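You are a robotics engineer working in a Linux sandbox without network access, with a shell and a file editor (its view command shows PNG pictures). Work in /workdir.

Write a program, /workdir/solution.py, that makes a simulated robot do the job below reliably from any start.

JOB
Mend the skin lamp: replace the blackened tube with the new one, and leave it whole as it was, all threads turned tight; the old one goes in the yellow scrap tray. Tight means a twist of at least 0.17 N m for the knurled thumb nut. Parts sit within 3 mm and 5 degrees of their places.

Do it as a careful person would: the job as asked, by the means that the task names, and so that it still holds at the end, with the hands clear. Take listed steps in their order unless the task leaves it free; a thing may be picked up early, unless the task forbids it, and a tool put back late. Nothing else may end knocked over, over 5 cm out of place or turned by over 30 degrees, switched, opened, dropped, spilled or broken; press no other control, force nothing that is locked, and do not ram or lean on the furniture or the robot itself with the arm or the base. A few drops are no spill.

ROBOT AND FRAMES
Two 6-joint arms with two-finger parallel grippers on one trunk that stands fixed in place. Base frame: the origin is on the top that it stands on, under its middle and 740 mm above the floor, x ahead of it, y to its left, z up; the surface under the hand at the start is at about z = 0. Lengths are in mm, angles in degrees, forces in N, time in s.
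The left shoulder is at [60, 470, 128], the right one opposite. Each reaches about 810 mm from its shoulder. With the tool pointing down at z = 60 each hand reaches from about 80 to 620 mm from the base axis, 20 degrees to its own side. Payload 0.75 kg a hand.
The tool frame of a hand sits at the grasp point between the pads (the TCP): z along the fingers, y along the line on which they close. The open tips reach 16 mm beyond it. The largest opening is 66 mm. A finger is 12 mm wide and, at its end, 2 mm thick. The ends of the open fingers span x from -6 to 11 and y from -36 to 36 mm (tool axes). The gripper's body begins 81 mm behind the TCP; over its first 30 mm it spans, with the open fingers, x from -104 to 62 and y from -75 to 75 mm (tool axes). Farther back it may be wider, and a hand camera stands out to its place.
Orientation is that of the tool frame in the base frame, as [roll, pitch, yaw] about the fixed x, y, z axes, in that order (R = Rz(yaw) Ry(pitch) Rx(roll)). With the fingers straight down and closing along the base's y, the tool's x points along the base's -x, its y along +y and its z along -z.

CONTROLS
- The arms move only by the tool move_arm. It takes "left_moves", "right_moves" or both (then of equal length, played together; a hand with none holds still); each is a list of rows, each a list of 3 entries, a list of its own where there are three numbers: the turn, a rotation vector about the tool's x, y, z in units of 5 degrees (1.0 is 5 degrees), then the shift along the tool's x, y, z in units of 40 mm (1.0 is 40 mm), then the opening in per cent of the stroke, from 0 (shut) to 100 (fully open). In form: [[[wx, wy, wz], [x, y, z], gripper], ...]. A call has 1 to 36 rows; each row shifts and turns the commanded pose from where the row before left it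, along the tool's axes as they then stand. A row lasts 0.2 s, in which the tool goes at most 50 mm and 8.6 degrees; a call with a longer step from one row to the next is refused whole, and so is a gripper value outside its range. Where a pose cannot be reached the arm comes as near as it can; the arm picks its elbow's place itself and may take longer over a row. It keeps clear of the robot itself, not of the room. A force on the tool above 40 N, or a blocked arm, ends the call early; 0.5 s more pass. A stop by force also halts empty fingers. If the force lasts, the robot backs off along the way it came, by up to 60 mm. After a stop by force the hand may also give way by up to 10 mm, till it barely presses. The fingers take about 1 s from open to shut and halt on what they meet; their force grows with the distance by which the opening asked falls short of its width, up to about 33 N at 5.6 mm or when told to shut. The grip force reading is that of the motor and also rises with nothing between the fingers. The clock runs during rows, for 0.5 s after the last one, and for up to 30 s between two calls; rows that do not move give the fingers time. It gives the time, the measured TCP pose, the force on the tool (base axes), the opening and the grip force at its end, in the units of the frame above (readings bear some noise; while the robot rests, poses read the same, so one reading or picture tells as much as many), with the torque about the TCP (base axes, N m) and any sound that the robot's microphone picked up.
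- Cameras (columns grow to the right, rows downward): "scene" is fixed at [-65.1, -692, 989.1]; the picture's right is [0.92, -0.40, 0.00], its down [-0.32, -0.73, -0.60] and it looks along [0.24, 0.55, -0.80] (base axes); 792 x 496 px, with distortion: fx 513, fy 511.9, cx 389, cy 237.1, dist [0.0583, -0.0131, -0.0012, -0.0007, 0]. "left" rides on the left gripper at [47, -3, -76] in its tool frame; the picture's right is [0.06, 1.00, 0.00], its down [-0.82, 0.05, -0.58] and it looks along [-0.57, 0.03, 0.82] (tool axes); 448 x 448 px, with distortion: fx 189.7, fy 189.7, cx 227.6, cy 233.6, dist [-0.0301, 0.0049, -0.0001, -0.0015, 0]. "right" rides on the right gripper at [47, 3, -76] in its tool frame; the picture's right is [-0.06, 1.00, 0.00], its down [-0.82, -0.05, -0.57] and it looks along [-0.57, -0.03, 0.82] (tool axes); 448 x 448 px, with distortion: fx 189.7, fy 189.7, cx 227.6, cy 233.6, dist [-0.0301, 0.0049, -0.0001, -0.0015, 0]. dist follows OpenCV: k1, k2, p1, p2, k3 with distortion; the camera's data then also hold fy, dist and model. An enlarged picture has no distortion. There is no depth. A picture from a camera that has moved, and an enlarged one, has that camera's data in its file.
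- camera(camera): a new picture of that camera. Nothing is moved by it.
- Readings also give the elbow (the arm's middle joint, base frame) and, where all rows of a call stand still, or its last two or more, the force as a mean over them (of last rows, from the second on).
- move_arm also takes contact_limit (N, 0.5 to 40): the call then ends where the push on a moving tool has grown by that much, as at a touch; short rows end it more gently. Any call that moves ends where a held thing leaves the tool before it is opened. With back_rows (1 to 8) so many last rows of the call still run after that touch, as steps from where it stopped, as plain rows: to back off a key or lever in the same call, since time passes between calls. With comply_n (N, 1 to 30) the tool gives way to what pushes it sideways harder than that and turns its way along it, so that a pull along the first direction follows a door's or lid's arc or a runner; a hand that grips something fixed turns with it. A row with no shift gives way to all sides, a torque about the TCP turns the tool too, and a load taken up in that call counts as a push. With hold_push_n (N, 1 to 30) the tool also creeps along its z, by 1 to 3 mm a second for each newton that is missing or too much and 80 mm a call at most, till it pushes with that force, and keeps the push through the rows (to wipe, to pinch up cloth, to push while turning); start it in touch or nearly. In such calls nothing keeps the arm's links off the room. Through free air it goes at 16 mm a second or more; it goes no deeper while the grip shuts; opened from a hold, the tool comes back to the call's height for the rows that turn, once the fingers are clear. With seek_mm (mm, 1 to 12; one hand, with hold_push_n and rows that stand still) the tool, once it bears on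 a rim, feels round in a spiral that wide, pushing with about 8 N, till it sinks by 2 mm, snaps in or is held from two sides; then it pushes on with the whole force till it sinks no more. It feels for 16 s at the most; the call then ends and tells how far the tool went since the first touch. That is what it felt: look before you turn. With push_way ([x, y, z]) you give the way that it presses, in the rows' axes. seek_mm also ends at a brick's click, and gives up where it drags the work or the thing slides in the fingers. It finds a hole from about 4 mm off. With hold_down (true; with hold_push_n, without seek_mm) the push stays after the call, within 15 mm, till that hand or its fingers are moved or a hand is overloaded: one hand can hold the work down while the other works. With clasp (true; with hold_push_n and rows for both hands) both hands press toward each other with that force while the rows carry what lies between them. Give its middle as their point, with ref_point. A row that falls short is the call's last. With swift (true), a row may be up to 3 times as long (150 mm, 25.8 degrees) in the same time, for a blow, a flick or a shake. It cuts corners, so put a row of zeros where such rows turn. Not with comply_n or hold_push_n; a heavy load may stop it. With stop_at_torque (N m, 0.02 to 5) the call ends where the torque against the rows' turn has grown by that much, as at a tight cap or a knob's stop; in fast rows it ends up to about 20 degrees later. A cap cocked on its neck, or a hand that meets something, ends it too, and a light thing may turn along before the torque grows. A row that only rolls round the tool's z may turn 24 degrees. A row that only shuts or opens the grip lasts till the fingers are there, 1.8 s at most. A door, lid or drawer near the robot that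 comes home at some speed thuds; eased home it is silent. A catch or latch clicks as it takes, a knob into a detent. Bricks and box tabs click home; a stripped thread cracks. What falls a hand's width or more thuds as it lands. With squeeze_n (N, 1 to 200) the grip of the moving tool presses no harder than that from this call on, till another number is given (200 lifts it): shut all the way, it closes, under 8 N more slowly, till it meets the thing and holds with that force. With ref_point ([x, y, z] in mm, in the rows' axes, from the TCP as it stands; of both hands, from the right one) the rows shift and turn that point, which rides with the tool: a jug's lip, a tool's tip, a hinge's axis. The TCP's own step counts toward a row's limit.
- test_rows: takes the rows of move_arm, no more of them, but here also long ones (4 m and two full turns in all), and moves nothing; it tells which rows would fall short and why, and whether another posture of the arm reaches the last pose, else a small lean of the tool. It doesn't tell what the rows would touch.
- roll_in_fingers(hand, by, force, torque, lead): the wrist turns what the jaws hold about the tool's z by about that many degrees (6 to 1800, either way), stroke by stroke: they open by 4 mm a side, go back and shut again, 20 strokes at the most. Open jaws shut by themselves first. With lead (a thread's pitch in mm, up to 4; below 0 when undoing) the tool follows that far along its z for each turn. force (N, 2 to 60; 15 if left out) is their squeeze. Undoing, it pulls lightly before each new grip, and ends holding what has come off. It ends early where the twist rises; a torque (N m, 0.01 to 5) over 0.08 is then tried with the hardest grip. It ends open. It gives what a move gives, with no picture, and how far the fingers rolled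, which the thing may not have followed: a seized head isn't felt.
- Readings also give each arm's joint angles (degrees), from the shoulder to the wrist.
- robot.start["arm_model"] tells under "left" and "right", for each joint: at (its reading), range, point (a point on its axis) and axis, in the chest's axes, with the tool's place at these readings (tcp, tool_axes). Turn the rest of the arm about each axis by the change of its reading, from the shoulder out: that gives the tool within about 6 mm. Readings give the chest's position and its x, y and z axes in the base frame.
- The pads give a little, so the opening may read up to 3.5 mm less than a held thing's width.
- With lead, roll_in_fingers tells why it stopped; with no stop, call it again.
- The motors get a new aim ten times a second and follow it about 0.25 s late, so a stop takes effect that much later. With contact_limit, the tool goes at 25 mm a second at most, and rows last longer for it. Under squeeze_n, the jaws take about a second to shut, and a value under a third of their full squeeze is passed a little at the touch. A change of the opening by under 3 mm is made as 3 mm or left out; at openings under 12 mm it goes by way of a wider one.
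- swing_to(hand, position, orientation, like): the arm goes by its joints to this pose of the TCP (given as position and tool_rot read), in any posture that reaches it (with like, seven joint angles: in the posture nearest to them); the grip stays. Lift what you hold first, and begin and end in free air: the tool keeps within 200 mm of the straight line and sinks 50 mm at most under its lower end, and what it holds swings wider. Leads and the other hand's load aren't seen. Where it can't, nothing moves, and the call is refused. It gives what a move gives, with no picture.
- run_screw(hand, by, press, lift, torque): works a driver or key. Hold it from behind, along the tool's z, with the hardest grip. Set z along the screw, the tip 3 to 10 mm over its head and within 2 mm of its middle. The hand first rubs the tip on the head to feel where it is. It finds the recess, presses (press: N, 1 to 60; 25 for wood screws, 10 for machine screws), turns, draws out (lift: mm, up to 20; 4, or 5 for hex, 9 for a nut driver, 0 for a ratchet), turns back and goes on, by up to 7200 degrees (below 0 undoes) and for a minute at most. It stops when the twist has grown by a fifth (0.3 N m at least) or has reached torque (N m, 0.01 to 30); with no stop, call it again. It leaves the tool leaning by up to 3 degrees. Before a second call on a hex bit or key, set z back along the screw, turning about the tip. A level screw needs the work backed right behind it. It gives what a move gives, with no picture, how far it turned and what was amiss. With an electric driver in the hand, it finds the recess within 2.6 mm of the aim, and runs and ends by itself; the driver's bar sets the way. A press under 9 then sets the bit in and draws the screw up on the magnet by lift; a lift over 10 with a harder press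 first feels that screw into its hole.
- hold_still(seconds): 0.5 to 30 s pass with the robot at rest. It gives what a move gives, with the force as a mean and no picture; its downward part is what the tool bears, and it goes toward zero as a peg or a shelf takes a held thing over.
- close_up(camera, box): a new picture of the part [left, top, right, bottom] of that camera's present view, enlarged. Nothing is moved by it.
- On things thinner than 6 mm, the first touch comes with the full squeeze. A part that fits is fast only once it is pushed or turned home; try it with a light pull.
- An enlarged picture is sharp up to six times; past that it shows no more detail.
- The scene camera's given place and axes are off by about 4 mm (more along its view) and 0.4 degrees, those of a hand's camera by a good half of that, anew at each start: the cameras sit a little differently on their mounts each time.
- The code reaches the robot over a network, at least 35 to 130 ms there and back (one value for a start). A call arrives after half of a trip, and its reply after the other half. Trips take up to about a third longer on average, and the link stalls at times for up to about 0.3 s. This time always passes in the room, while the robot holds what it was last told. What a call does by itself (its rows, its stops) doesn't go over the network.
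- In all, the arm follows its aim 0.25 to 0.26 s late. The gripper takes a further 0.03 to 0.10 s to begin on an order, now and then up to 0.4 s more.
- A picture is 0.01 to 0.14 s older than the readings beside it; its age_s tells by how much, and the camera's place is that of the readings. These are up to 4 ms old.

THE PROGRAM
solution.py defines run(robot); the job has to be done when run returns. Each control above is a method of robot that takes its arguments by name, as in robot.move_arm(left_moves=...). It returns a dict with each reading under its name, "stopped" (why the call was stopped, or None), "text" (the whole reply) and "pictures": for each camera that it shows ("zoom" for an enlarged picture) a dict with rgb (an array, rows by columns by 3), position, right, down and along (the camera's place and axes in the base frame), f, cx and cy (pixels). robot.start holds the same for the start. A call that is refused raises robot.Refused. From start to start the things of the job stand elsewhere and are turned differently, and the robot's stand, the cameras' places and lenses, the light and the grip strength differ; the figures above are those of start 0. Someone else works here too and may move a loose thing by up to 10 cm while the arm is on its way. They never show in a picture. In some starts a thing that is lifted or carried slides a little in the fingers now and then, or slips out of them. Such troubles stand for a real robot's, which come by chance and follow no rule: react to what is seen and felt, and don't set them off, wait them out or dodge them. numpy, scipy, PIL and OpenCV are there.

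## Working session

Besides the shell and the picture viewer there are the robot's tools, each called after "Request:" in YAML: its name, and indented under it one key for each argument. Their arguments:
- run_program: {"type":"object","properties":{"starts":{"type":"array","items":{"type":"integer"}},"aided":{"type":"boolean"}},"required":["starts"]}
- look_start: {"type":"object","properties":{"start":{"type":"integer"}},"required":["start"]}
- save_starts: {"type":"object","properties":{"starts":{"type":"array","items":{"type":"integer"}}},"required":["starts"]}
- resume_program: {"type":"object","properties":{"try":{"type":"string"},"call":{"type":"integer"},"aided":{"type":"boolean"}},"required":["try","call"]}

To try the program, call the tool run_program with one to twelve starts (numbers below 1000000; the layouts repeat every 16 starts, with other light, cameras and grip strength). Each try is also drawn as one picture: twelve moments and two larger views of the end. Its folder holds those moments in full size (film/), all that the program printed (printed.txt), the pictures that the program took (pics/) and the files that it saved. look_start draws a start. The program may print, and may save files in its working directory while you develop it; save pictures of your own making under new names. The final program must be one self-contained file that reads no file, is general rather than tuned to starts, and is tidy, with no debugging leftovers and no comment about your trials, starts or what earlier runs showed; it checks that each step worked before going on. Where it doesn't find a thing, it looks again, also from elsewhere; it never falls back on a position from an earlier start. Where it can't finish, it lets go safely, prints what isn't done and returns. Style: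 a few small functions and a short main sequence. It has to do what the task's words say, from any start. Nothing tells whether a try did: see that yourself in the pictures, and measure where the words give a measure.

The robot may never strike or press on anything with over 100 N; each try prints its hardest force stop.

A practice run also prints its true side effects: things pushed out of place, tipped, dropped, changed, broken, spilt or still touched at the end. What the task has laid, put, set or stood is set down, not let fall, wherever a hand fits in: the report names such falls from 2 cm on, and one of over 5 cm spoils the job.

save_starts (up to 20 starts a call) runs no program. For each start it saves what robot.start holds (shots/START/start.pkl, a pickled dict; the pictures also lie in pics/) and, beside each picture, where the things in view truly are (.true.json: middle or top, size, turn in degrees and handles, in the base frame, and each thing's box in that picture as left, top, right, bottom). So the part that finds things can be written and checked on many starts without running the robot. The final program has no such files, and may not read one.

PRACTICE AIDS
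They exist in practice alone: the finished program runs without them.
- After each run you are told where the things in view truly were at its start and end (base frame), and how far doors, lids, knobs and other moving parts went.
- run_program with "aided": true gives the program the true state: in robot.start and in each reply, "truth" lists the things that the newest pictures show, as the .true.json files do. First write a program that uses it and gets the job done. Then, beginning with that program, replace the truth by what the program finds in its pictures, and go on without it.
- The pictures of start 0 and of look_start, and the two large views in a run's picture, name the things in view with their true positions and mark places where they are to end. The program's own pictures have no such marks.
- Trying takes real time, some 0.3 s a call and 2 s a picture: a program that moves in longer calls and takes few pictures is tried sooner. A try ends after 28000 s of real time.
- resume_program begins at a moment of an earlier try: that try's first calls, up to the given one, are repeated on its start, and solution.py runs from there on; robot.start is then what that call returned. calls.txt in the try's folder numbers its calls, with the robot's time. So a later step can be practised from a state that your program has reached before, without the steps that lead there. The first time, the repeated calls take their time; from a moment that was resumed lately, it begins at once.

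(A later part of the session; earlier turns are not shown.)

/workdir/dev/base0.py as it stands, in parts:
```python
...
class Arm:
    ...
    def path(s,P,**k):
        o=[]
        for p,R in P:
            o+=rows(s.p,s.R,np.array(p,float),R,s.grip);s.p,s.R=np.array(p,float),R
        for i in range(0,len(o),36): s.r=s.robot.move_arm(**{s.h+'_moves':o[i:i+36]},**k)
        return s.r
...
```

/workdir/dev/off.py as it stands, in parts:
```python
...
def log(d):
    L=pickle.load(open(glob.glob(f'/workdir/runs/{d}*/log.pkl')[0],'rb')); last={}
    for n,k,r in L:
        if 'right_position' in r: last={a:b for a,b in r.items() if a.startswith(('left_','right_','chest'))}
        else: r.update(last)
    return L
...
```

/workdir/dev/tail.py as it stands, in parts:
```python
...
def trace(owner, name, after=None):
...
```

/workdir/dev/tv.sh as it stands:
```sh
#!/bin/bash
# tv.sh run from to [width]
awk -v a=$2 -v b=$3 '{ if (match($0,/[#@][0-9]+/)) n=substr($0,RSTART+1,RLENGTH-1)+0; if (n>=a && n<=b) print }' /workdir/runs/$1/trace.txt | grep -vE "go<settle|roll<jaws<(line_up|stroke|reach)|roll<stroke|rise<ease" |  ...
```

Request:
run_program:
  starts: [41,43,33,36,37,38,39,40]
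  aided: true

```text
start 41: the program ran to its end; ended at 950 s after 530 calls; force stops 0; side effects: none; picture: runs/025_start41/film.png
truly, at the start (base frame, mm): lamp front cover middle [134.0, -130.0, 43.0], turned -90.0 degrees; white tube middle [84.0, -130.0, 30.0], turned -90.0 degrees; new tube middle [222.0, -646.0, 8.0], turned 46.0 degrees; knurled thumb nut middle [134.0, -43.0, 53.0], turned -90.0 degrees; knurled thumb nut middle [134.0, -217.0, 53.0], turned -90.0 degrees; blackened tube middle [184.0, -130.0, 30.0], turned -90.0 degrees; yellow scrap tray top [254.0, 160.0, 4.0], turned -90.0 degrees; tube packing rest middle [194.0, -511.0, 10.0], turned -110.0 degrees; lens tissue box middle [559.0, 420.0, 25.0], turned -79.0 degrees; leaflet middle [472.0, -217.0, 133.0], turned -81.0 degrees; skin lamp body middle [134.0, -197.0, 28.0], turned -90.0 degrees; yellow scrap tray middle [254.0, 160.0, 14.0], turned -90.0 degrees; drying beads tub middle [559.0, 800.0, 45.0], turned -102.0 degrees
truly, at the end (base frame, mm): lamp front cover middle [129.0, -136.0, 43.0], turned -91.0 degrees; white tube middle [78.0, -136.0, 30.0], turned -91.0 degrees; new tube middle [178.0, -137.0, 30.0], turned 89.0 degrees; knurled thumb nut middle [130.0, -50.0, 53.0], turned 22.0 degrees; knurled thumb nut middle [127.0, -224.0, 53.0], turned 179.0 degrees; blackened tube middle [257.0, 161.0, 12.0], turned -89.0 degrees; yellow scrap tray top [251.0, 160.0, 4.0], turned -88.0 degrees; tube packing rest middle [194.0, -511.0, 10.0], turned -110.0 degrees; leaflet middle [472.0, -217.0, 133.0], turned -81.0 degrees; lens tissue box middle [559.0, 420.0, 25.0], turned -79.0 degrees; yellow scrap tray middle [251.0, 160.0, 14.0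], turned -88.0 degrees
The lamp is mended.
calls 530 real 938

start 43: the program ran to its end; ended at 1003 s after 490 calls; force stops 1, the hardest at 54 N; side effects: w lamp nut1 on the floor; picture: runs/025_start43/film.png
truly, at the start (base frame, mm): lamp front cover middle [134.0, -130.0, 43.0], turned -90.0 degrees; white tube middle [84.0, -130.0, 30.0], turned -90.0 degrees; new tube middle [296.0, -394.0, 10.0], turned -90.0 degrees; knurled thumb nut middle [134.0, -43.0, 53.0], turned -90.0 degrees; knurled thumb nut middle [134.0, -217.0, 53.0], turned -90.0 degrees; blackened tube middle [184.0, -130.0, 30.0], turned -90.0 degrees; yellow scrap tray top [254.0, 160.0, 4.0], turned -90.0 degrees; yellow scrap tray middle [254.0, 160.0, 14.0], turned -90.0 degrees; tube packing rest middle [275.0, -460.0, 10.0], turned -67.0 degrees; leaflet middle [473.0, -198.0, 133.0], turned -97.0 degrees; skin lamp body middle [134.0, -198.0, 28.0], turned -90.0 degrees
truly, at the end (base frame, mm): lamp front cover middle [128.0, -142.0, 43.0], turned -88.0 degrees; white tube middle [78.0, -144.0, 30.0], turned -88.0 degrees; new tube middle [178.0, -141.0, 30.0], turned -88.0 degrees; knurled thumb nut middle [-120.0, -223.0, -728.0], turned -65.0 degrees; knurled thumb nut middle [239.0, -332.0, 8.0], turned -161.0 degrees; blackened tube middle [256.0, 162.0, 12.0], turned -89.0 degrees; yellow scrap tray top [251.0, 161.0, 4.0], turned -89.0 degrees; tube packing rest middle [275.0, -460.0, 10.0], turned -66.0 degrees; lens tissue box middle [559.0, 420.0, 25.0], turned -79.0 degrees; yellow scrap tray middle [251.0, 161.0, 14.0], turned -89.0 degrees
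take_off_nut: the nut slipped out of the fingers
take_off_cover: the cover slipped out of the fingers
run_down_nut: the nut isn't on its stud
run_down_nut: the right arm can't get there
run_down_nut: the lying nut isn't where it was
run_down_nut: stopped in row 7 (right hand): the force on the tool passed its limit at 54 N (the readings are from after the stop); the commanded pose is now the measured one
run_down_nut: the right arm can't get there
run_down_nut: the fingers shut to 0.0 mm instead of 16 mm
Not done: run_down_nut, tighten_nut, run_down_nut, tighten_nut
calls 490 real 803

start 33: the program ran to its end; ended at 304 s after 155 calls; force stops 0; side effects: none; picture: runs/025_start33/film.png
truly, at the start (base frame, mm): lamp front cover middle [134.0, -130.0, 43.0], turned -90.0 degrees; white tube middle [84.0, -130.0, 30.0], turned -90.0 degrees; new tube middle [304.0, -340.0, 8.0], turned -91.0 degrees; knurled thumb nut middle [134.0, -43.0, 53.0], turned -90.0 degrees; knurled thumb nut middle [134.0, -217.0, 53.0], turned -90.0 degrees; blackened tube middle [184.0, -130.0, 30.0], turned -90.0 degrees; yellow scrap tray top [254.0, 160.0, 4.0], turned -90.0 degrees; lens tissue box middle [559.0, 420.0, 25.0], turned -79.0 degrees; tube packing rest middle [254.0, -470.0, 10.0], turned -90.0 degrees; leaflet middle [442.0, -153.0, 133.0], turned -86.0 degrees; yellow scrap tray middle [254.0, 160.0, 14.0], turned -90.0 degrees; skin lamp body middle [134.0, -198.0, 28.0], turned -90.0 degrees; drying beads tub middle [559.0, 800.0, 45.0], turned -102.0 degrees
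truly, at the end (base frame, mm): 
take_off_nut: the nut slipped out of the fingers
take_off_nut: the nut isn't where it was
take_off_nut: the right arm can't get there
take_off_nut: the right arm can't get there
take_off_nut: the right arm can't get there
take_off_nut: the right arm can't get there
clear_hands: the right arm can't get there
clear_hands: the right arm can't get there
Not done: take_off_nut, take_off_nut, take_off_cover, pull_out_tube, scrap_tube, clear_hands, put_in_tube, sight_lamp, put_on_cover, run_down_nut, tighten_nut, run_down_nut, tighten_nut
calls 155 real 213

start 36: the program ran to its end; ended at 1105 s after 610 calls; force stops 0; side effects: none; picture: runs/025_start36/film.png
truly, at the start (base frame, mm): lamp front cover middle [134.0, -130.0, 43.0], turned -90.0 degrees; white tube middle [84.0, -130.0, 30.0], turned -90.0 degrees; new tube middle [296.0, -231.0, 8.0], turned -109.0 degrees; knurled thumb nut middle [134.0, -43.0, 53.0], turned -90.0 degrees; knurled thumb nut middle [134.0, -217.0, 53.0], turned -90.0 degrees; blackened tube middle [184.0, -130.0, 30.0], turned -90.0 degrees; yellow scrap tray top [254.0, 160.0, 4.0], turned -90.0 degrees; leaflet middle [474.0, -89.0, 133.0], turned -95.0 degrees; tube packing rest middle [254.0, -470.0, 10.0], turned -90.0 degrees; yellow scrap tray middle [254.0, 160.0, 14.0], turned -90.0 degrees; skin lamp body middle [134.0, -197.0, 28.0], turned -90.0 degrees
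truly, at the end (base frame, mm): lamp front cover middle [130.0, -135.0, 43.0], turned -92.0 degrees; white tube middle [81.0, -134.0, 30.0], turned -91.0 degrees; new tube middle [180.0, -136.0, 30.0], turned -91.0 degrees; knurled thumb nut middle [132.0, -48.0, 53.0], turned 20.0 degrees; knurled thumb nut middle [129.0, -222.0, 53.0], turned -81.0 degrees; blackened tube middle [259.0, 161.0, 12.0], turned -88.0 degrees; yellow scrap tray top [250.0, 160.0, 4.0], turned -89.0 degrees; tube packing rest middle [254.0, -470.0, 10.0], turned -90.0 degrees; lens tissue box middle [559.0, 420.0, 25.0], turned -79.0 degrees; yellow scrap tray middle [250.0, 160.0, 14.0], turned -89.0 degrees
run_down_nut: the nut isn't where it was
run_down_nut: the fingers shut to 0.0 mm instead of 16 mm
The lamp is mended.
calls 610 real 1030

start 37: the program ran to its end; ended at 1041 s after 531 calls; force stops 0; side effects: none; picture: runs/025_start37/film.png
truly, at the start (base frame, mm): lamp front cover middle [134.0, -130.0, 43.0], turned -90.0 degrees; white tube middle [84.0, -130.0, 30.0], turned -90.0 degrees; new tube middle [265.0, -341.0, 8.0], turned 86.0 degrees; knurled thumb nut middle [134.0, -43.0, 53.0], turned -90.0 degrees; knurled thumb nut middle [134.0, -217.0, 53.0], turned -90.0 degrees; blackened tube middle [184.0, -130.0, 30.0], turned -90.0 degrees; yellow scrap tray top [254.0, 160.0, 4.0], turned -90.0 degrees; lens tissue box middle [559.0, 420.0, 25.0], turned -79.0 degrees; leaflet middle [452.0, -223.0, 133.0], turned -102.0 degrees; tube packing rest middle [219.0, -477.0, 10.0], turned -98.0 degrees; skin lamp body middle [134.0, -198.0, 28.0], turned -90.0 degrees; yellow scrap tray middle [254.0, 160.0, 14.0], turned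 -90.0 degrees; drying beads tub middle [559.0, 800.0, 45.0], turned -102.0 degrees
truly, at the end (base frame, mm): lamp front cover middle [136.0, -153.0, 43.0], turned -88.0 degrees; white tube middle [86.0, -155.0, 30.0], turned -88.0 degrees; new tube middle [186.0, -151.0, 30.0], turned 92.0 degrees; knurled thumb nut middle [133.0, -66.0, 58.0], turned -74.0 degrees; knurled thumb nut middle [205.0, -270.0, 8.0], turned 154.0 degrees; blackened tube middle [252.0, 160.0, 12.0], turned -90.0 degrees; yellow scrap tray top [258.0, 160.0, 4.0], turned -91.0 degrees; tube packing rest middle [219.0, -477.0, 10.0], turned -98.0 degrees; lens tissue box middle [559.0, 420.0, 25.0], turned -79.0 degrees; leaflet middle [452.0, -223.0, 133.0], turned -102.0 degrees; yellow scrap tray middle [258.0, 160.0, 14.0], turned -91.0 degrees
run_down_nut: the nut slipped out of the fingers
run_down_nut: the nut slipped out of the fingers
run_down_nut: the nut slipped out of the fingers
run_down_nut: the nut slipped out of the fingers
run_down_nut: the fingers shut to 0.0 mm instead of 24 mm
run_down_nut: the fingers shut to 0.0 mm instead of 16 mm
Not done: run_down_nut, tighten_nut, run_down_nut, tighten_nut
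calls 531 real 864

start 38: the program ran to its end; ended at 1018 s after 547 calls; force stops 0; side effects: none; picture: runs/025_start38/film.png
truly, at the start (base frame, mm): lamp front cover middle [134.0, -130.0, 43.0], turned -90.0 degrees; white tube middle [84.0, -130.0, 30.0], turned -90.0 degrees; new tube middle [337.0, -359.0, 11.0], turned -17.0 degrees; knurled thumb nut middle [134.0, -43.0, 53.0], turned -90.0 degrees; knurled thumb nut middle [134.0, -217.0, 53.0], turned -90.0 degrees; blackened tube middle [184.0, -130.0, 30.0], turned -90.0 degrees; yellow scrap tray top [254.0, 160.0, 4.0], turned -90.0 degrees; lens tissue box middle [559.0, 420.0, 25.0], turned -79.0 degrees; tube packing rest middle [372.0, -406.0, 10.0], turned -124.0 degrees; yellow scrap tray middle [254.0, 160.0, 14.0], turned -90.0 degrees; drying beads tub middle [559.0, 800.0, 45.0], turned -102.0 degrees; leaflet middle [480.0, -68.0, 133.0], turned -101.0 degrees; skin lamp body middle [134.0, -198.0, 28.0], turned -90.0 degrees
truly, at the end (base frame, mm): lamp front cover middle [126.0, -142.0, 43.0], turned -88.0 degrees; white tube middle [76.0, -144.0, 30.0], turned -88.0 degrees; new tube middle [176.0, -141.0, 30.0], turned 91.0 degrees; knurled thumb nut middle [123.0, -56.0, 53.0], turned 27.0 degrees; knurled thumb nut middle [128.0, -230.0, 53.0], turned -168.0 degrees; blackened tube middle [256.0, 157.0, 12.0], turned -91.0 degrees; yellow scrap tray top [257.0, 159.0, 4.0], turned -90.0 degrees; tube packing rest middle [372.0, -405.0, 10.0], turned -123.0 degrees; lens tissue box middle [559.0, 420.0, 25.0], turned -79.0 degrees; yellow scrap tray middle [257.0, 159.0, 14.0], turned -90.0 degrees
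The lamp is mended.
calls 547 real 973

start 39: the program ran to its end; ended at 948 s after 527 calls; force stops 0; side effects: none; picture: runs/025_start39/film.png
truly, at the start (base frame, mm): lamp front cover middle [134.0, -130.0, 43.0], turned -90.0 degrees; white tube middle [84.0, -130.0, 30.0], turned -90.0 degrees; new tube middle [298.0, -407.0, 12.0], turned -154.0 degrees; knurled thumb nut middle [134.0, -43.0, 53.0], turned -90.0 degrees; knurled thumb nut middle [134.0, -217.0, 53.0], turned -90.0 degrees; blackened tube middle [184.0, -130.0, 30.0], turned -90.0 degrees; yellow scrap tray top [254.0, 160.0, 4.0], turned -90.0 degrees; tube packing rest middle [315.0, -374.0, 10.0], turned -93.0 degrees; leaflet middle [494.0, -112.0, 133.0], turned -81.0 degrees; yellow scrap tray middle [254.0, 160.0, 14.0], turned -90.0 degrees; skin lamp body middle [134.0, -198.0, 28.0], turned -90.0 degrees
truly, at the end (base frame, mm): lamp front cover middle [127.0, -142.0, 43.0], turned -89.0 degrees; white tube middle [78.0, -142.0, 30.0], turned -89.0 degrees; new tube middle [178.0, -141.0, 30.0], turned -89.0 degrees; knurled thumb nut middle [126.0, -55.0, 53.0], turned 41.0 degrees; knurled thumb nut middle [129.0, -228.0, 53.0], turned -68.0 degrees; blackened tube middle [255.0, 161.0, 12.0], turned -88.0 degrees; yellow scrap tray top [252.0, 159.0, 4.0], turned -89.0 degrees; tube packing rest middle [314.0, -374.0, 10.0], turned -93.0 degrees; lens tissue box middle [559.0, 420.0, 25.0], turned -79.0 degrees; yellow scrap tray middle [252.0, 159.0, 14.0], turned -89.0 degrees
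take_off_cover: the cover slipped out of the fingers
run_down_nut: the nut isn't where it was
The lamp is mended.
calls 527 real 872

start 40: the program ran to its end; ended at 966 s after 537 calls; force stops 0; side effects: none; picture: runs/025_start40/film.png
truly, at the start (base frame, mm): lamp front cover middle [134.0, -130.0, 43.0], turned -90.0 degrees; white tube middle [84.0, -130.0, 30.0], turned -90.0 degrees; new tube middle [350.0, -358.0, 10.0], turned 24.0 degrees; knurled thumb nut middle [134.0, -43.0, 53.0], turned -90.0 degrees; knurled thumb nut middle [134.0, -217.0, 53.0], turned -90.0 degrees; blackened tube middle [184.0, -130.0, 30.0], turned -90.0 degrees; yellow scrap tray top [254.0, 160.0, 4.0], turned -90.0 degrees; lens tissue box middle [559.0, 420.0, 25.0], turned -79.0 degrees; tube packing rest middle [266.0, -400.0, 10.0], turned -79.0 degrees; skin lamp body middle [134.0, -198.0, 28.0], turned -90.0 degrees; yellow scrap tray middle [254.0, 160.0, 14.0], turned -90.0 degrees; leaflet middle [495.0, -86.0, 133.0], turned -89.0 degrees; drying beads tub middle [559.0, 800.0, 45.0], turned -102.0 degrees
truly, at the end (base frame, mm): lamp front cover middle [130.0, -133.0, 43.0], turned -91.0 degrees; white tube middle [80.0, -133.0, 30.0], turned -92.0 degrees; new tube middle [180.0, -136.0, 30.0], turned 88.0 degrees; knurled thumb nut middle [132.0, -47.0, 53.0], turned 22.0 degrees; knurled thumb nut middle [128.0, -221.0, 53.0], turned -163.0 degrees; blackened tube middle [254.0, 161.0, 12.0], turned -89.0 degrees; yellow scrap tray top [249.0, 160.0, 4.0], turned -90.0 degrees; tube packing rest middle [266.0, -400.0, 10.0], turned -79.0 degrees; lens tissue box middle [559.0, 420.0, 25.0], turned -79.0 degrees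; yellow scrap tray middle [249.0, 160.0, 14.0], turned -90.0 degrees
The lamp is mended.
calls 537 real 964
```

```bash
cd /workdir && cat > dev/tr.sh <<'E'
#!/bin/bash
# context before each trouble: tr.sh run pattern lines width
grep -vE "go<settle|roll<jaws<(line_up|stroke|reach)|rise<ease|nut_heading" /workdir/runs/$1/trace.txt | grep -B${3:-3} -E "^!! .*$2" | sed -E "s/\.0([],)])/\1/g; s/\{'contact_limit': ([0-9]+)\}/L\1/; s/the force on the tool changed/T/; s/ Mz [-0-9.]+//; s/, /,/g; s/  +/ /g; s/tilt.*held/held/" | cut -c1-${4:-150}
E
chmod +x dev/tr.sh; for s in 37 43 33; do echo "### $s"; dev/tr.sh 025_start$s "nut slipped" 4 170; done
```

```text
### 37
 lined lamp [-0.45 0.19 -1.01 -0.22 -0.53 0.12] held [-3.2,-1.5,16.8,-0.6,-0,180]
 #353 671.0 r go<lower<put_on_nut [126.1,-42.2,73.4] J 155.3 F [-0.4,-3.3,-0.9] w 21.2 L6 row 4 T 
 #354 672.4 r go<lower<put_on_nut [125.3,-42.5,72.3] J 155.4 F [0,-2.4,-1.6] w 21.2 L8 row 4 T 
 #355 674.4 r go<lower<put_on_nut [123.6,-38.5,68] J 155.4 F [0.9,2.6,-0.7] w 3.2 L10 row 7 T 
!! TROUBLE ('the nut slipped out of the fingers',) #355
--
 #386 738.8 r roll<jaws<grip [130.7,-64.1,62.4] J -10.8 F [-0.7,-2.8,-0.8] w 22.1 
 #387 745.7 r go<travel<line_up [126,-48.6,91.2] J 153.7 F [-2.2,-11.4,-8.8] w 17.7 
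 @388 nut 10 [126.9,-57.2,74.4,0.6,-0.7,-73.3] [(36,0.6),(30,0.51)] [([128,-57,84],-161,5),([205,-270,8],154,0)]
 @388 lamp 20 [131.6,-149.8,2.5,-3.1,1,87.3] [(79,0.31),(76,0.36)] [([129,-209,41],-90,5)]
!! TROUBLE ('the nut slipped out of the fingers',) #391
--
 #430 830.1 r roll<jaws<grip [143.4,-68.3,63.4] J -13.3 F [-0.4,1.2,1] w 23.0 
 #431 836.7 r go<travel<line_up [138,-61.9,83.6] J 153.4 F [0.2,5.1,-9.4] w 20.7 
 @432 nut 10 [137.7,-68.5,66.5,0.3,-0.2,-75.4] [(44,0.69)] [([139,-67,76],18,3),([205,-270,8],154,0)]
 @432 lamp 20 [136,-145.2,11.3,6.2,-1.4,88.8] [(140,0.66),(61,0.22)] [([140,-219,37],-90,3)]
!! TROUBLE ('the nut slipped out of the fingers',) #436
--
 #482 932.9 r roll<jaws<grip [134.4,-65.9,63.9] J 79.1 F [-1,-1.9,-0.1] w 21.9 
 #483 937.1 r go<travel<line_up [135.1,-68.4,100.6] J 153.6 F [0.8,8.9,-11] w 20.1 
 @484 nut 10 [135.1,-75.3,63,1.7,-0.7,-74.9] [(55,0.85)] [([136,-73,92],-55,6),([205,-270,8],154,0)]
 @484 lamp 20 [133,-156.6,11.4,2.9,0.1,89.8] [(136,0.67),(64,0.24)] [([141,-224,46],-88,6)]
!! TROUBLE ('the nut slipped out of the fingers',) #487
### 43
 #157 292.2 r go<rise<undo_nut [136.3,-231.4,92.6] J -13.0 F [0.1,1.4,-7.7] w 23.4 
 @158 nut 10 [136.2,-231.8,71.7,-0.8,0.4,85.1] [(62,0.97)] [([200,16,8],-160,0),([133,-225,79],-158,1)]
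 @158 lamp 20 [142.7,-144.5,-0,-0.1,-0.1,86.5] [(149,0.77),(101,0.53)] [([134,-205,28],-89,0)]
 #159 295.8 r go<travel<set_down [221.8,-295,95.3] J -43.0 F [-0.6,-0.6,-1.1] w 0.0 row 10 the held thing left the tool; 
!! TROUBLE ('the nut slipped out of the fingers',) #159
### 33
 #74 128.0 r go<rise<undo_nut [139.4,-58.4,86.7] J 154.6 F [-0.1,1.3,-7.9] w 22.7 
 @75 nut 10 [139.5,-60.1,66.7,-1.2,0.3,90] [(63,0.98)] [([133,-49,74],-152,1),([134,-221,53],-90,0)]
 @75 lamp 20 [139.6,-144.8,0.4,0,0.1,89.8] [(135,0.7),(99,0.5)] [([134,-202,28],-90,0)]
 #76 131.0 r go<travel<set_down [191.1,12.9,99.5] J 151.6 F [-2.8,-6.9,-2.6] w 0.0 row 9 the held thing left the tool; 
!! TROUBLE ('the nut slipped out of the fingers',) #76
```

```bash
cd /workdir && dev/tv.sh 025_start37 296 353 150 | grep -vE "lamp 20|heading" | sed -E "s/tilt.*held/held/; s/,\(\[205[^)]*\)//; s/\{'contact_limit': ([0-9]+)\}/L\1/" | tail -42
```

```text
 @297 cover 10 [132,-143.3,27.3,-0.1,-0,89.8] [(238,0.75),(46,0.14)] [([129,-134,70],-88,0)]
 @297 lens 20 [132.1,-143.3,0.1,-0,-0,89.9] [(115,0.85),(16,0.13)] [([132,-202,28],-88,0)]
 lined lens [-0.04 0.1 1.2 -0.06 -0.01 -0.15] held [4.4,-1.2,69.1,0.9,-0.2,-180]
#298 r go<lower<put_on_cover [130.6,-138.7,69.3] J -13.6 F [-0.3,0.6,-0.5] w 47.4 row 14 T 
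 short 0.3 [-0.04 1.3 0.3 0.14 0.19 -0.04]
#299 r roll<jaws<release [130.5,-140.1,69.4] J -14.1 F [-1.1,-0.2,-0.6] w 64.4 
#300 r go<rise<release [129.5,-143.5,101.8] J -14.0 F [0.2,1.4,-7.4] w 64.4 
 @301 cover 20 [132.2,-142.8,0.6,-0.4,0,89.9] [(291,0.72),(77,0.19)] [([129,-133,43],-88,0)]
== run_down_nut [87] #301
== put_on_nut [87] #301
== pick_nut [87] #301
#303 r go<travel<line_up [199.8,10.5,110.9] J -16.5 F [0.6,-2,2.1] w 64.4 
 @304 nut 20 [202.1,-2.1,-1.2,-0,0,90] [(48,0.6)] [([200,8,8],-161,0)]
 @309 nut 20 [203.2,-0.1,-0.8,-0.1,0,90] [(44,0.55)] [([200,8,8],-161,0)]
 @314 nut 20 [203.2,-0.7,-0.2,-0.3,0.2,90] [(56,0.7)] [([200,8,8],-161,0)]
 @319 nut 20 [203.3,-0,-0.6,-0.3,0.2,90] [(51,0.64)] [([200,8,8],-161,0)]
 @324 nut 20 [203.3,-0.2,-0.8,-0.4,0.3,90] [(55,0.69)] [([200,8,8],-161,0)]
 @329 nut 20 [203,-0.4,-0.3,-0.3,0.4,90] [(55,0.69)] [([200,8,8],-161,0)]
 @334 nut 20 [203,-0.1,-0.4,-0.4,0.5,90] [(60,0.75)] [([200,8,8],-161,0)]
 @337 nut 20 [203.1,-0.7,0.1,-0.4,0.6,90] [(60,0.75)] [([200,8,8],-161,0)]
 lined nut [ 0.04 0.53 0.48 0.28 -0.05 -0.11] tilt [-1.15 -0.52 0. ] sag -0.2 
#339 r go<lower<reach [203.5,-1.7,17.8] J -18.4 F [-2.5,-8.2,-1.5] w 34.3 row 15 T 
 short 0.9 [ 0.24 -1.17 0.88 -0.12 0.05 -0.02]
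#340 r roll<jaws<grip [203.6,-2,17.8] J -18.4 F [-3.2,-7.4,0.1] w 21.8 
#341 r go<travel<line_up [133.6,-52.6,88.8] J 153.9 F [2.8,12.5,-2] w 21.2 
 @342 nut 10 [133.1,-56.8,71.4,1,-0.2,-74.9] [(56,0.88)] [([135,-57,79],31,1)]
 @347 nut 10 [125.1,-44,59.9,0.3,-0.2,-74.9] [(51,0.81)] [([127,-45,68],31,1)]
 @352 nut 10 [124.3,-44.7,58,0.4,0.3,-74.8] [(50,0.79)] [([126,-46,66],31,1)]
 lined lamp [-0.45 0.19 -1.01 -0.22 -0.53 0.12] held [-3.2,-1.5,16.8,-0.6,-0,180]
#353 r go<lower<put_on_nut [126.1,-42.2,73.4] J 155.3 F [-0.4,-3.3,-0.9] w 21.2 row 4 T 
```

```bash
cd /workdir && cat > dev/tv.sh <<'E'
#!/bin/bash
# tv.sh run from to [width]
awk -v a=$2 -v b=$3 '{ if (match($0,/[#@][0-9]+/)) n=substr($0,RSTART+1,RLENGTH-1)+0; if (n>=a && n<=b) print }' /workdir/runs/$1/trace.txt | grep -vE "go<settle|roll<jaws<(line_up|stroke|reach|release)|roll<stroke|rise<ease|nut_heading" | sed -E "s/\.0([],)])/\1/g; s/\{'contact_limit': ([0-9]+)\}/L\1/; s/the force on the tool changed/T/; s/ Mz [-0-9.]+//; s/^  (#[0-9]+) [0-9.]+/\1/; s/held \[0, 0, 0, 0, 0, 0\]//; s/tilt \[[^]]*\]//; s/, /,/g; s/  +/ /g; /travel|rise/s/ J .* w / w /" | cut -c1-${4:-150}
E
dev/tv.sh 025_start33 76 125 140; python - <<'E'
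import sys; sys.path.insert(0,'/workdir/dev')
from off import *
for run in ('025_start33','025_start43'):
  L=log(run); c=0
  for i,(n,k,r) in enumerate(L):
    if 'out of reach' in r.get('text','') and c<3: c+=1; print(i,[l[60:] for l in r['text'].split('\n') if 'reach' in l], r['right_position'], r['right_joint angles'])
E
```

```text
#76 r go<travel<set_down [191.1,12.9,99.5] w 0.0 row 9 the held thing left the tool; 
!! TROUBLE ('the nut slipped out of the fingers',) #76
#78 r go<rise<release [190.6,12.7,127.9] w 6.1 
== take_off_nut [87] #78
#79 r go<travel<look_down [193.7,8.9,253.3] w 65.9 
== pick_nut [87] #80
== stand_up_nut [87] #80
#81 r go<travel<look_down [293.2,-698.3,311.6] w 65.9 
#82 r go<travel<look_down [299.6,-745.7,309.4] w 65.9 
== find_nut [87] #83
#84 r go<travel<look_down [193.7,-14.9,266.2] w 65.9 
#85 r go<travel<look_down [189.9,8.3,233.8] w 65.9 
 @86 nut 170 [125.2,26.7,38.5,-0,-0.1,90] [(41,0.51)] [([115,42,8],-150,180),([134,-221,53],-90,0)]
 @86 lying nut 170 [135.4,26.4,45,0,0,91] [(0,0.39),(0,0.24)] [([115,42,8],-150,180),([134,-221,53],-90,0)]
 @86 nut 170 [122.4,28.3,-2.5,-0.1,0,90] [(60,0.75)] [([115,42,8],-150,180),([134,-221,53],-90,0)]
#88 r go<travel<line_up [122.4,33.2,95.5] w 65.9 
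 @89 nut 20 [123.1,31.5,1,0.1,0,90] [(54,0.68)] [([115,42,8],-150,180),([134,-221,53],-90,0)]
 @93 nut 20 None [] [([71,118,8],-142,180),([134,-221,53],-90,0)]
 @93 nut 60 None [] [([71,118,8],-142,180),([134,-221,53],-90,0)]
!! TROUBLE ("the nut isn't where it was",) #93
#95 r go<rise<release [123.2,29.7,81.8] w 65.9 
== take_off_nut [87] #95
#96 r go<travel<look_down [195.1,7.7,254.7] w 65.9 
== pick_nut [87] #97
== stand_up_nut [87] #97
#98 r go<travel<look_down [288.5,-698.9,311.9] w 65.9 
#99 r go<travel<look_down [295.4,-747.5,309.7] w 65.9 
== find_nut [87] #100
#101 r go<travel<look_down [135.6,-28.9,301.3] w 65.9 
#102 r go<travel<look_down [122.3,25.3,228.4] w 65.9 
 @103 nut 170 None [(24,0.3)] [([71,118,8],-142,180),([134,-221,53],-90,0)]
 @103 lying nut 170 [84.9,86.8,45,0,0,62.1] [(0,0.4),(0,0.36)] [([71,118,8],-142,180),([134,-221,53],-90,0)]
 @103 nut 170 [77.6,103.6,-2.6,-0.2,-0,90] [(51,0.64)] [([71,118,8],-142,180),([134,-221,53],-90,0)]
#105 r go<travel<line_up [80.8,100.7,96.9] w 65.9 ['right hand out of reach,approached as far as the arm can: row 18 (row 18: the arm is str
!! TROUBLE ("the right arm can't get there",) #105
#107 r go<rise<release [80.7,98.9,104] w 65.9 ['right hand out of reach,approached as far as the arm can: row 3 (row 3: the arm is stretched
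!! TROUBLE ("the right arm can't get there",) #107
== take_off_nut [87] #107
#108 r go<travel<look_down [194.7,9.2,240.4] w 65.9 
== pick_nut [87] #109
== stand_up_nut [87] #109
#110 r go<travel<look_down [285.5,-674.7,312.5] w 65.9 
#111 r go<travel<look_down [296.2,-745.7,309.6] w 65.9 
== find_nut [87] #112
#113 r go<travel<look_down [110.6,-25.7,298.3] w 65.9 
#114 r go<travel<look_down [81.8,98.3,82.9] w 65.9 
 @115 nut 170 None [] [([71,118,8],-142,180),([134,-221,53],-90,0)]
 @115 lying nut 170 None [(0,0.06),(0,0.03)] [([71,118,8],-142,180),([134,-221,53],-90,0)]
 @115 nut 170 [81.2,106.7,2.4,-0.1,-0.1,90] [(33,0.41)] [([71,118,8],-142,180),([134,-221,53],-90,0)]
 @120 nut 20 [81.4,107.1,1,-0.1,-0,-0] [(47,0.59)] [([71,118,8],-142,180),([134,-221,53],-90,0)]
 lined nut [ 0.14 -0. 1.98 0.17 0.11 0.29] sag 2.8 
#121 r roll<jaws<is_upside_down [84.8,106.6,50.1] J 86.3 F [0.2,-3.7,-6.2] w 19.5 
#122 r go<lower<is_upside_down [84.9,107.4,44.8] J 86.3 F [1.4,21.7,1.6] w 19.5 L6 row 2 T 
#123 r go<lower<is_upside_down [84.6,109.4,34.5] J 86.1 F [1.4,13.6,3] w 19.5 L8 row 6 T 
#124 r go<lower<is_upside_down [84.9,109.3,35.6] J 86.1 F [-1.7,-21.2,-2] w 19.5 L10 row 4 T 
 short 5.8 [0.44 2.2 5.78 1.37 0.12 0.19]
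#125 r roll<jaws<is_upside_down [85.7,109.4,38.5] J 86.1 F [-0.8,-24.2,-2.2] w 0.0 
105 ['ow 18 (row 18: the arm is stretched; short by 6.0 mm and 3.0 degrees)'] [80.8, 100.7, 96.9] [86.8, 61.0, 0.0, 14.6, 3.3, 107.5, 2.8]
107 ['ow 3 (row 3: the arm is stretched; short by 6.0 mm and 0.0 degrees)'] [80.7, 98.9, 104.0] [86.8, 61.2, 0.0, 12.8, 3.4, 109.1, 2.8]
127 ['ow 12 (row 12: the arm is stretched; short by 6.0 mm and 0.0 degrees)'] [85.7, 107.4, 92.6] [86.3, 61.4, 0.0, 14.7, 3.6, 105.3, 87.1]
429 ["ow 25 (row 25: the arm would meet the robot's body; short by 7.0 mm and 0.0 degrees)"] [67.9, -1.6, 113.1] [88.5, 25.9, 0.0, 75.5, 1.4, 81.5, 0.0]
465 ['ow 11 (row 11: joint 5 at its end (1 is at the shoulder); short by 9.0 mm and 1.0 degrees)'] [468.8, -311.8, 306.8] [20.4, 29.4, 0.0, 31.7, 2.0, 125.6, -53.5]
```

```bash
cd /workdir && cat src/b_hand.py
```

```text
class Thing:
    """Something to be found, with the least fit that counts as a find and its last known pose."""

    def __init__(self, name, model, count, share, height=0, slack=(20, 20, 8, 4, 4, 5)):
        self.name, self.model, self.count, self.share = name, model, count, share
        self.height, self.slack = height, slack
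        self.pose, self.twins, self.is_level, self.is_lost = None, [], False, True

    def fits(self, view, guess, radius, turn):
        starts = search(view, self.model, guess, radius, np.arange(-turn, turn + 1, 5), 2 + radius // 150)
        return [fit(view, self.model, start, self.slack) for start in [guess] + starts]

    def locate(self, view, guess, radius, turn=0):
        """The thing's pose near the guess, or None; the places of its twins don't count."""
        share = self.share * (.8 if radius <= 20 else 1)
        fits = [f for f in self.fits(view, guess, radius, turn) if f.count >= self.count and f.share >= share
                and all(norm(f.pose[:2, 3] - twin[:2]) > 25 for twin in self.twins)]
        return max(fits, key=lambda f: f.count).pose if fits else None


class Nut(Thing):
    """A nut that stands on its boss or on its head."""

    def __init__(self):
        super().__init__('nut', nut_edges, 30, .35, slack=(5, 5, 5, 1, 1, .1))

    def fits(self, view, guess, radius, turn):
        for start in [guess] + search(view, self.model, guess, radius, [0], .5):
            found = fit(view, self.model, start, self.slack)
            hole, top = (view.pixels(apply(found.pose, ring(radius, 16, 20)[0])) for radius in (2, 5.2))
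            is_pierced = sample(view.maps['light'], top).min() - np.median(sample(view.maps['light'], hole)) > .2
            if is_pierced and np.median(abs(sample(view.maps['warm'], top))) < .12:
                yield found


class LyingNut(Thing):
    """A nut on its side, with its axis along x; it is known by its knurl."""

    def __init__(self):
        super().__init__('lying nut', None, 0, .23)

    def fits(self, view, guess, radius, turn):
        points = plane(guess[:3, 3], 2 * radius + 40, .5, guess[2, 3] + 22)
        points, score, angle = (grid[40:-40, 40:-40] for grid in (points, *stripes(view, points)))
        for _ in range(4):
            best, heading = np.unravel_index(score.argmax(), score.shape), bearing(guess[:3, 0])
            pose = frame(rot(0, 0, heading + wrap(angle[best] - heading, 180)), points[best] - 22 * Z)
            yield Fit(pose, score[best], score[best] * (1 + 8 / radius))
            score[norm(points - points[best], axis=2) < 15] = -1


# ---------------------------------------------------------------- hands

class Trouble(Exception):
    """What keeps a step from going on."""


OPEN, LOOKOUT_HEIGHT = 66, 320
# Places to look for things, ahead of an arm's foot and inward from it.
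LOOKOUTS = (110, 310), (240, 0), (240, 250), (200, -250), (380, -100), (200, 420), (140, 140), (100, 490)


class Hand:
    """One arm. Its pose is the reading, mended by the tilt and the sag that its camera has shown."""

    def __init__(self, robot, side, readings):
        self.robot, self.side, self.readings = robot, side, readings
        self.arm = robot.start['arm_model'][side]
        self.shoulder = np.array(self.arm['point'][1]) + readings['chest position']
        self.foot = self.shoulder[:2]
        self.tilt, self.sag, self.opening = np.zeros(3), 0, OPEN
        self.eye = inv(self.pose) @ View(robot.start['pictures'][side]).pose
        self.load, self.held, self.heard = None, np.eye(4), ''

    def read(self, name):
        return np.array(self.readings[f'{self.side}_{name}'], float)

    def read_pose(self):
        return frame(Rotation.from_euler('xyz', self.read('tool_rot'), degrees=True).as_matrix(), self.read('position'))

    def azimuth(self, pose):
        return bearing(pose[:2, 3] - self.foot)

    def wrist(self, pose):
        """The angle of the last joint in a pose that points down."""
        return wrap(self.azimuth(pose) - bearing(pose[:3, 1]) + 90)

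    def error(self, pose):
        return np.r_[0, 0, -self.sag, rot(0, 0, self.azimuth(pose)) @ self.tilt]

    @property
    def pose(self):
        return nudge(self.read_pose(), self.error(self.read_pose()))

    def is_at(self, goal, tolerance):
        miss = gap(goal, self.pose)
        return norm(miss[:2]) < tolerance and abs(miss[2]) < 4 and norm(miss[3:]) < 1.2 * tolerance

    def within_reach(self, pose):
        """The pose, brought down as far as the arm's length demands."""
        x, y, z = apply(pose, (0, 0, -200)) - self.shoulder
        ceiling = np.sqrt(max(590 ** 2 - x * x - y * y, 170 ** 2))
        return shift(0, 0, min(ceiling - z, 0)) @ pose

    def jacobian(self):
        chain, columns = shift(*self.readings['chest position']), []
        for j in (0, 1, 3, 4, 5, 6):
            axis, point = chain[:3, :3] @ self.arm['axis'][j], apply(chain, self.arm['point'][j])
            columns.append(np.r_[np.radians(np.cross(axis, self.read('position') - point)), axis])
            turn = rot(*axis * (self.read('joint angles')[j] - self.arm['at'][j]))
            chain = frame(turn, point - turn @ point) @ chain
        return np.array(columns).T

    # Moving

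    def play(self, steps, **options):
        """Run (turn, shift) steps in the tool's axes; tells whether one of the options stopped them."""
        rows = [[(turn / 5).tolist(), (way / 40).tolist(), 100 * self.opening / OPEN] for turn, way in steps]
        for first in range(0, len(rows), 36):
            reply = self.robot.move_arm(**{self.side + '_moves': rows[first:first + 36]}, **options)
            self.readings.update(reply)
            self.heard += ''.join(line for line in reply['text'].splitlines() if line.startswith('heard'))
            if self.load and self.read('width') < 8:
                thing, self.load = self.load, None
                thing.pose, thing.is_lost = self.pose @ self.held, True
                raise Trouble(f'the {thing.name} slipped out of the fingers')
            if 'out of reach' in reply['text'] or reply['stopped'] and not options:
                raise Trouble(reply['stopped'] or f"the {self.side} arm can't get there")
            if reply['stopped']:
                return True
        return False

    def go(self, *path, step=30, **options):
        now, steps = self.read_pose(), []
        for goal in path:
            change = gap(nudge(goal, -self.error(goal)), now)
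            count = 1 + int(max(norm(change[:3]) / step, norm(change[3:]) / 8))
            for _ in range(count):
                steps.append((change[3:] @ now[:3, :3] / count, change[:3] @ now[:3, :3] / count))
                now = nudge(now, change / count)
        return self.play(steps, **options)

    def rise(self, height, step=10):
        self.go(shift(0, 0, height) @ self.pose, step=step)

    def roll(self, angle, deeper=0, step=24, **options):
        count = 1 + int(abs(angle) / step)
        return self.play([(angle / count * Z, deeper / count * Z)] * count, **options)

    def face(self, pose):
        self.roll(self.wrist(pose) - self.read('joint angles')[6])

    def push(self, force, **options):
        self.play([(0 * Z, 0 * Z)] * 8, hold_push_n=force, **options)

    def ease(self):
        """Take a push off, so that the hand doesn't plunge when it lets go."""
        for _ in range(12):
            if self.read('contact_force')[2] > 5:
                self.rise(2.5)

    def travel(self, goal, height=100):
        """Go up, then across to above the goal, keeping off the arm's foot and within the wrist's range."""
        start, end = (shift(0, 0, max(height - T[2, 3], 0)) @ T for T in (self.pose, goal))
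        start[2, 3] = max(start[2, 3], end[2, 3])
        turn = self.azimuth(end) - self.azimuth(start) - self.wrist(end) + self.wrist(start)
        lean, way = rotvec(end @ inv(frame(rot(0, 0, turn)) @ start)), (end - start)[:2, 3]
        path = [start] * 3
        for part in np.linspace(0, 1, 2 + int(max(norm(way) / 24, (abs(turn) + norm(lean)) / 7))):
            out = start[:2, 3] + part * way - self.foot
            place = np.r_[self.foot + unit(out) * max(norm(out), 185), start[2, 3]]
            path.append(frame(rot(*part * lean) @ rot(0, 0, part * turn) @ start[:3, :3], place))
        self.go(*map(self.within_reach, path + [path[-1], end]))

    def settle(self, goal, tolerance):
        """Come to rest at the goal with every joint arriving from the same side, past its friction."""
        for _ in range(4):
            joints = self.jacobian()
            up = np.linalg.solve(joints, [0, 0, 12, 0, 0, 0])
            side = np.sign(up)
            side[[0, 3, 5]] = 1, -np.sign(joints[:3, 0] @ joints[:3, 3]), 1
            detour = joints @ (side * np.maximum(abs(up), 1.4))
            self.go(*[nudge(goal, detour * part) for part in (1, 1, .7, .4, .2, .07, 0)])
            if self.is_at(goal, tolerance):
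                return

    def lower(self, goal, beyond=12):
        """Feel the way down to the goal and beyond it; tells how far above it the hand came to bear."""
        short = np.inf
        for limit in (6, 8, 10, 12, 12, 12):  # the joints' friction can pass for a light touch
            self.go(shift(0, 0, -beyond) @ goal, step=2.5, contact_limit=limit)
            before, short = short, self.pose[2, 3] - goal[2, 3]
            if short < 2 or limit > 8 and before - short < 1:
                break
        return short

    # Gripping

    def jaws(self, opening):
        self.opening, self.load, self.held = opening, None, np.eye(4)
        self.roll(0)

    def grip(self, width):
        self.jaws(0)
        if not width - 4.5 < self.read('width') < width + 3:
            raise Trouble(f'the fingers shut to {self.read("width")} mm instead of {width} mm')

    def take(self, thing, width):
        self.grip(width)
        self.load, self.held = thing, inv(self.pose) @ thing.pose

    def release(self):
        self.ease()
        if self.load:
            self.load.pose = self.pose @ self.held
        self.jaws(min(max(self.opening, 1.2 * float(self.read('width')) + 7), OPEN))
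        self.rise(max(40, 100 - self.pose[2, 3]), step=5)

    # Seeing

    def view(self, box=None):
        """A picture, or an enlarged part of it, with the fingers hidden."""
        view = View(self.robot.close_up(camera=self.side, box=box)['pictures']['zoom'] if box
                    else self.robot.camera(camera=self.side)['pictures'][self.side])
        view.pose = self.pose @ self.eye
        finger = np.r_[corners((-3, -1.5, 17), (9.5, 3, 17)), corners((-34, 7, -70), (27, 38, -70))]
        for side in (1, -1):
            view.hide(apply(self.pose, (finger + self.read('width') / 2 * Y) * [1, side, 1]))
        return view

    def calibrate(self):
        """Find where the camera sits on its mount from how it sees the fingers."""
        self.jaws(40)
        view = View(self.robot.close_up(camera=self.side, box=[130, 110, 330, 310])['pictures']['zoom'])
        view.pose = self.eye
        fingers = fit(view, lambda eye: finger_edges(self.read('width')), np.eye(4), (2, 2, 2, .15, .15, .15))
        if fingers.share > .5:
            self.eye = inv(fingers.pose) @ self.eye
        self.jaws(OPEN)

    def note(self, thing, pose):
        """Keep the pose that was seen; a thing that is known to stand level shows the hand's own error."""
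        if thing.is_level:
            seen = inv(self.pose) @ pose
            self.tilt += rot(0, 0, -self.azimuth(self.pose)) @ np.degrees(np.cross(pose[:3, 2], Z))
            self.sag += (self.pose @ seen)[2, 3]
            pose = level(self.pose @ seen, 0)
        thing.pose, thing.is_lost = pose, False

    def sight(self, thing):
        """See afresh where the thing is, and how the load sits in the fingers."""
        view = self.view()
        if self.load:
            pose = self.load.locate(view, self.pose @ self.held, 10)
            self.held = self.held if pose is None else inv(self.pose) @ pose
        for radius, turn in ((20, 5), (60, 90)):
            pose = thing.locate(view, thing.pose, radius, turn)
            if pose is not None:
                self.note(thing, pose)
                return view
        thing.is_lost = True
        raise Trouble(f"the {thing.name} isn't where it was")

    def look_down(self, place, box=None):
        if not self.load:
            self.opening = OPEN
        self.travel(down(0, (*place[:2], LOOKOUT_HEIGHT)))
        return self.view(box)

    def lookouts(self, thing):
        """The places to look down on: where the thing was last, then all over the arm's reach."""
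        places = [self.foot + (ahead, -inward * np.sign(self.foot[1])) for ahead, inward in LOOKOUTS]
        return places if thing.pose is None else [thing.pose[:2, 3]] + places

    def find(self, thing):
        for place in self.lookouts(thing):
            view = self.look_down(place)
            for height in (thing.height, thing.height + 25):
                pose = thing.locate(view, frame(rot(0, 0, 90), (*place, height)), 300, 90)
                if pose is not None:
                    return self.note(thing, pose)
        raise Trouble(f"the {thing.name} can't be found")

    def line_up(self, thing, offset, hover, tolerance=1, height=100):
        """Hover over the pose that puts the load, or the bare tool, at this offset on the thing; give that pose."""
        if thing.is_lost:
            self.find(thing)
        if not self.load:
            self.jaws(OPEN)
        for tries in range(10):
            aim = shift(0, 0, hover) @ thing.pose @ offset @ inv(self.held)
            miss = gap(aim, self.pose)
            if tries and self.is_at(aim, tolerance * max(1, tries / 4)):
                return shift(0, 0, -hover) @ aim
            if norm(miss[:2]) > 25 or norm(miss[3:]) > 20:
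                self.travel(aim, height)
            else:
                self.settle(aim, .7 * tolerance)
            self.sight(thing)
        raise Trouble(f"the hand doesn't come to rest over the {thing.name}")

    def reach(self, goal, opening, beyond=0):
        self.jaws(opening)
        if self.lower(goal, beyond) > 4.5:
            raise Trouble('something is in the way of the fingers')

    def set_down(self, pose, height=100):
        goal = pose @ inv(self.held)
        self.travel(goal, height)
        self.go(shift(0, 0, 30) @ goal, step=15)
        self.lower(goal)
        self.release()

    def back_off(self):
        if self.pose[2, 3] < 130:
            self.rise(40, step=5) if self.load else self.release()

    def stand_back(self):
        self.travel(down(0, (*self.foot + (240, 0), LOOKOUT_HEIGHT)))
```

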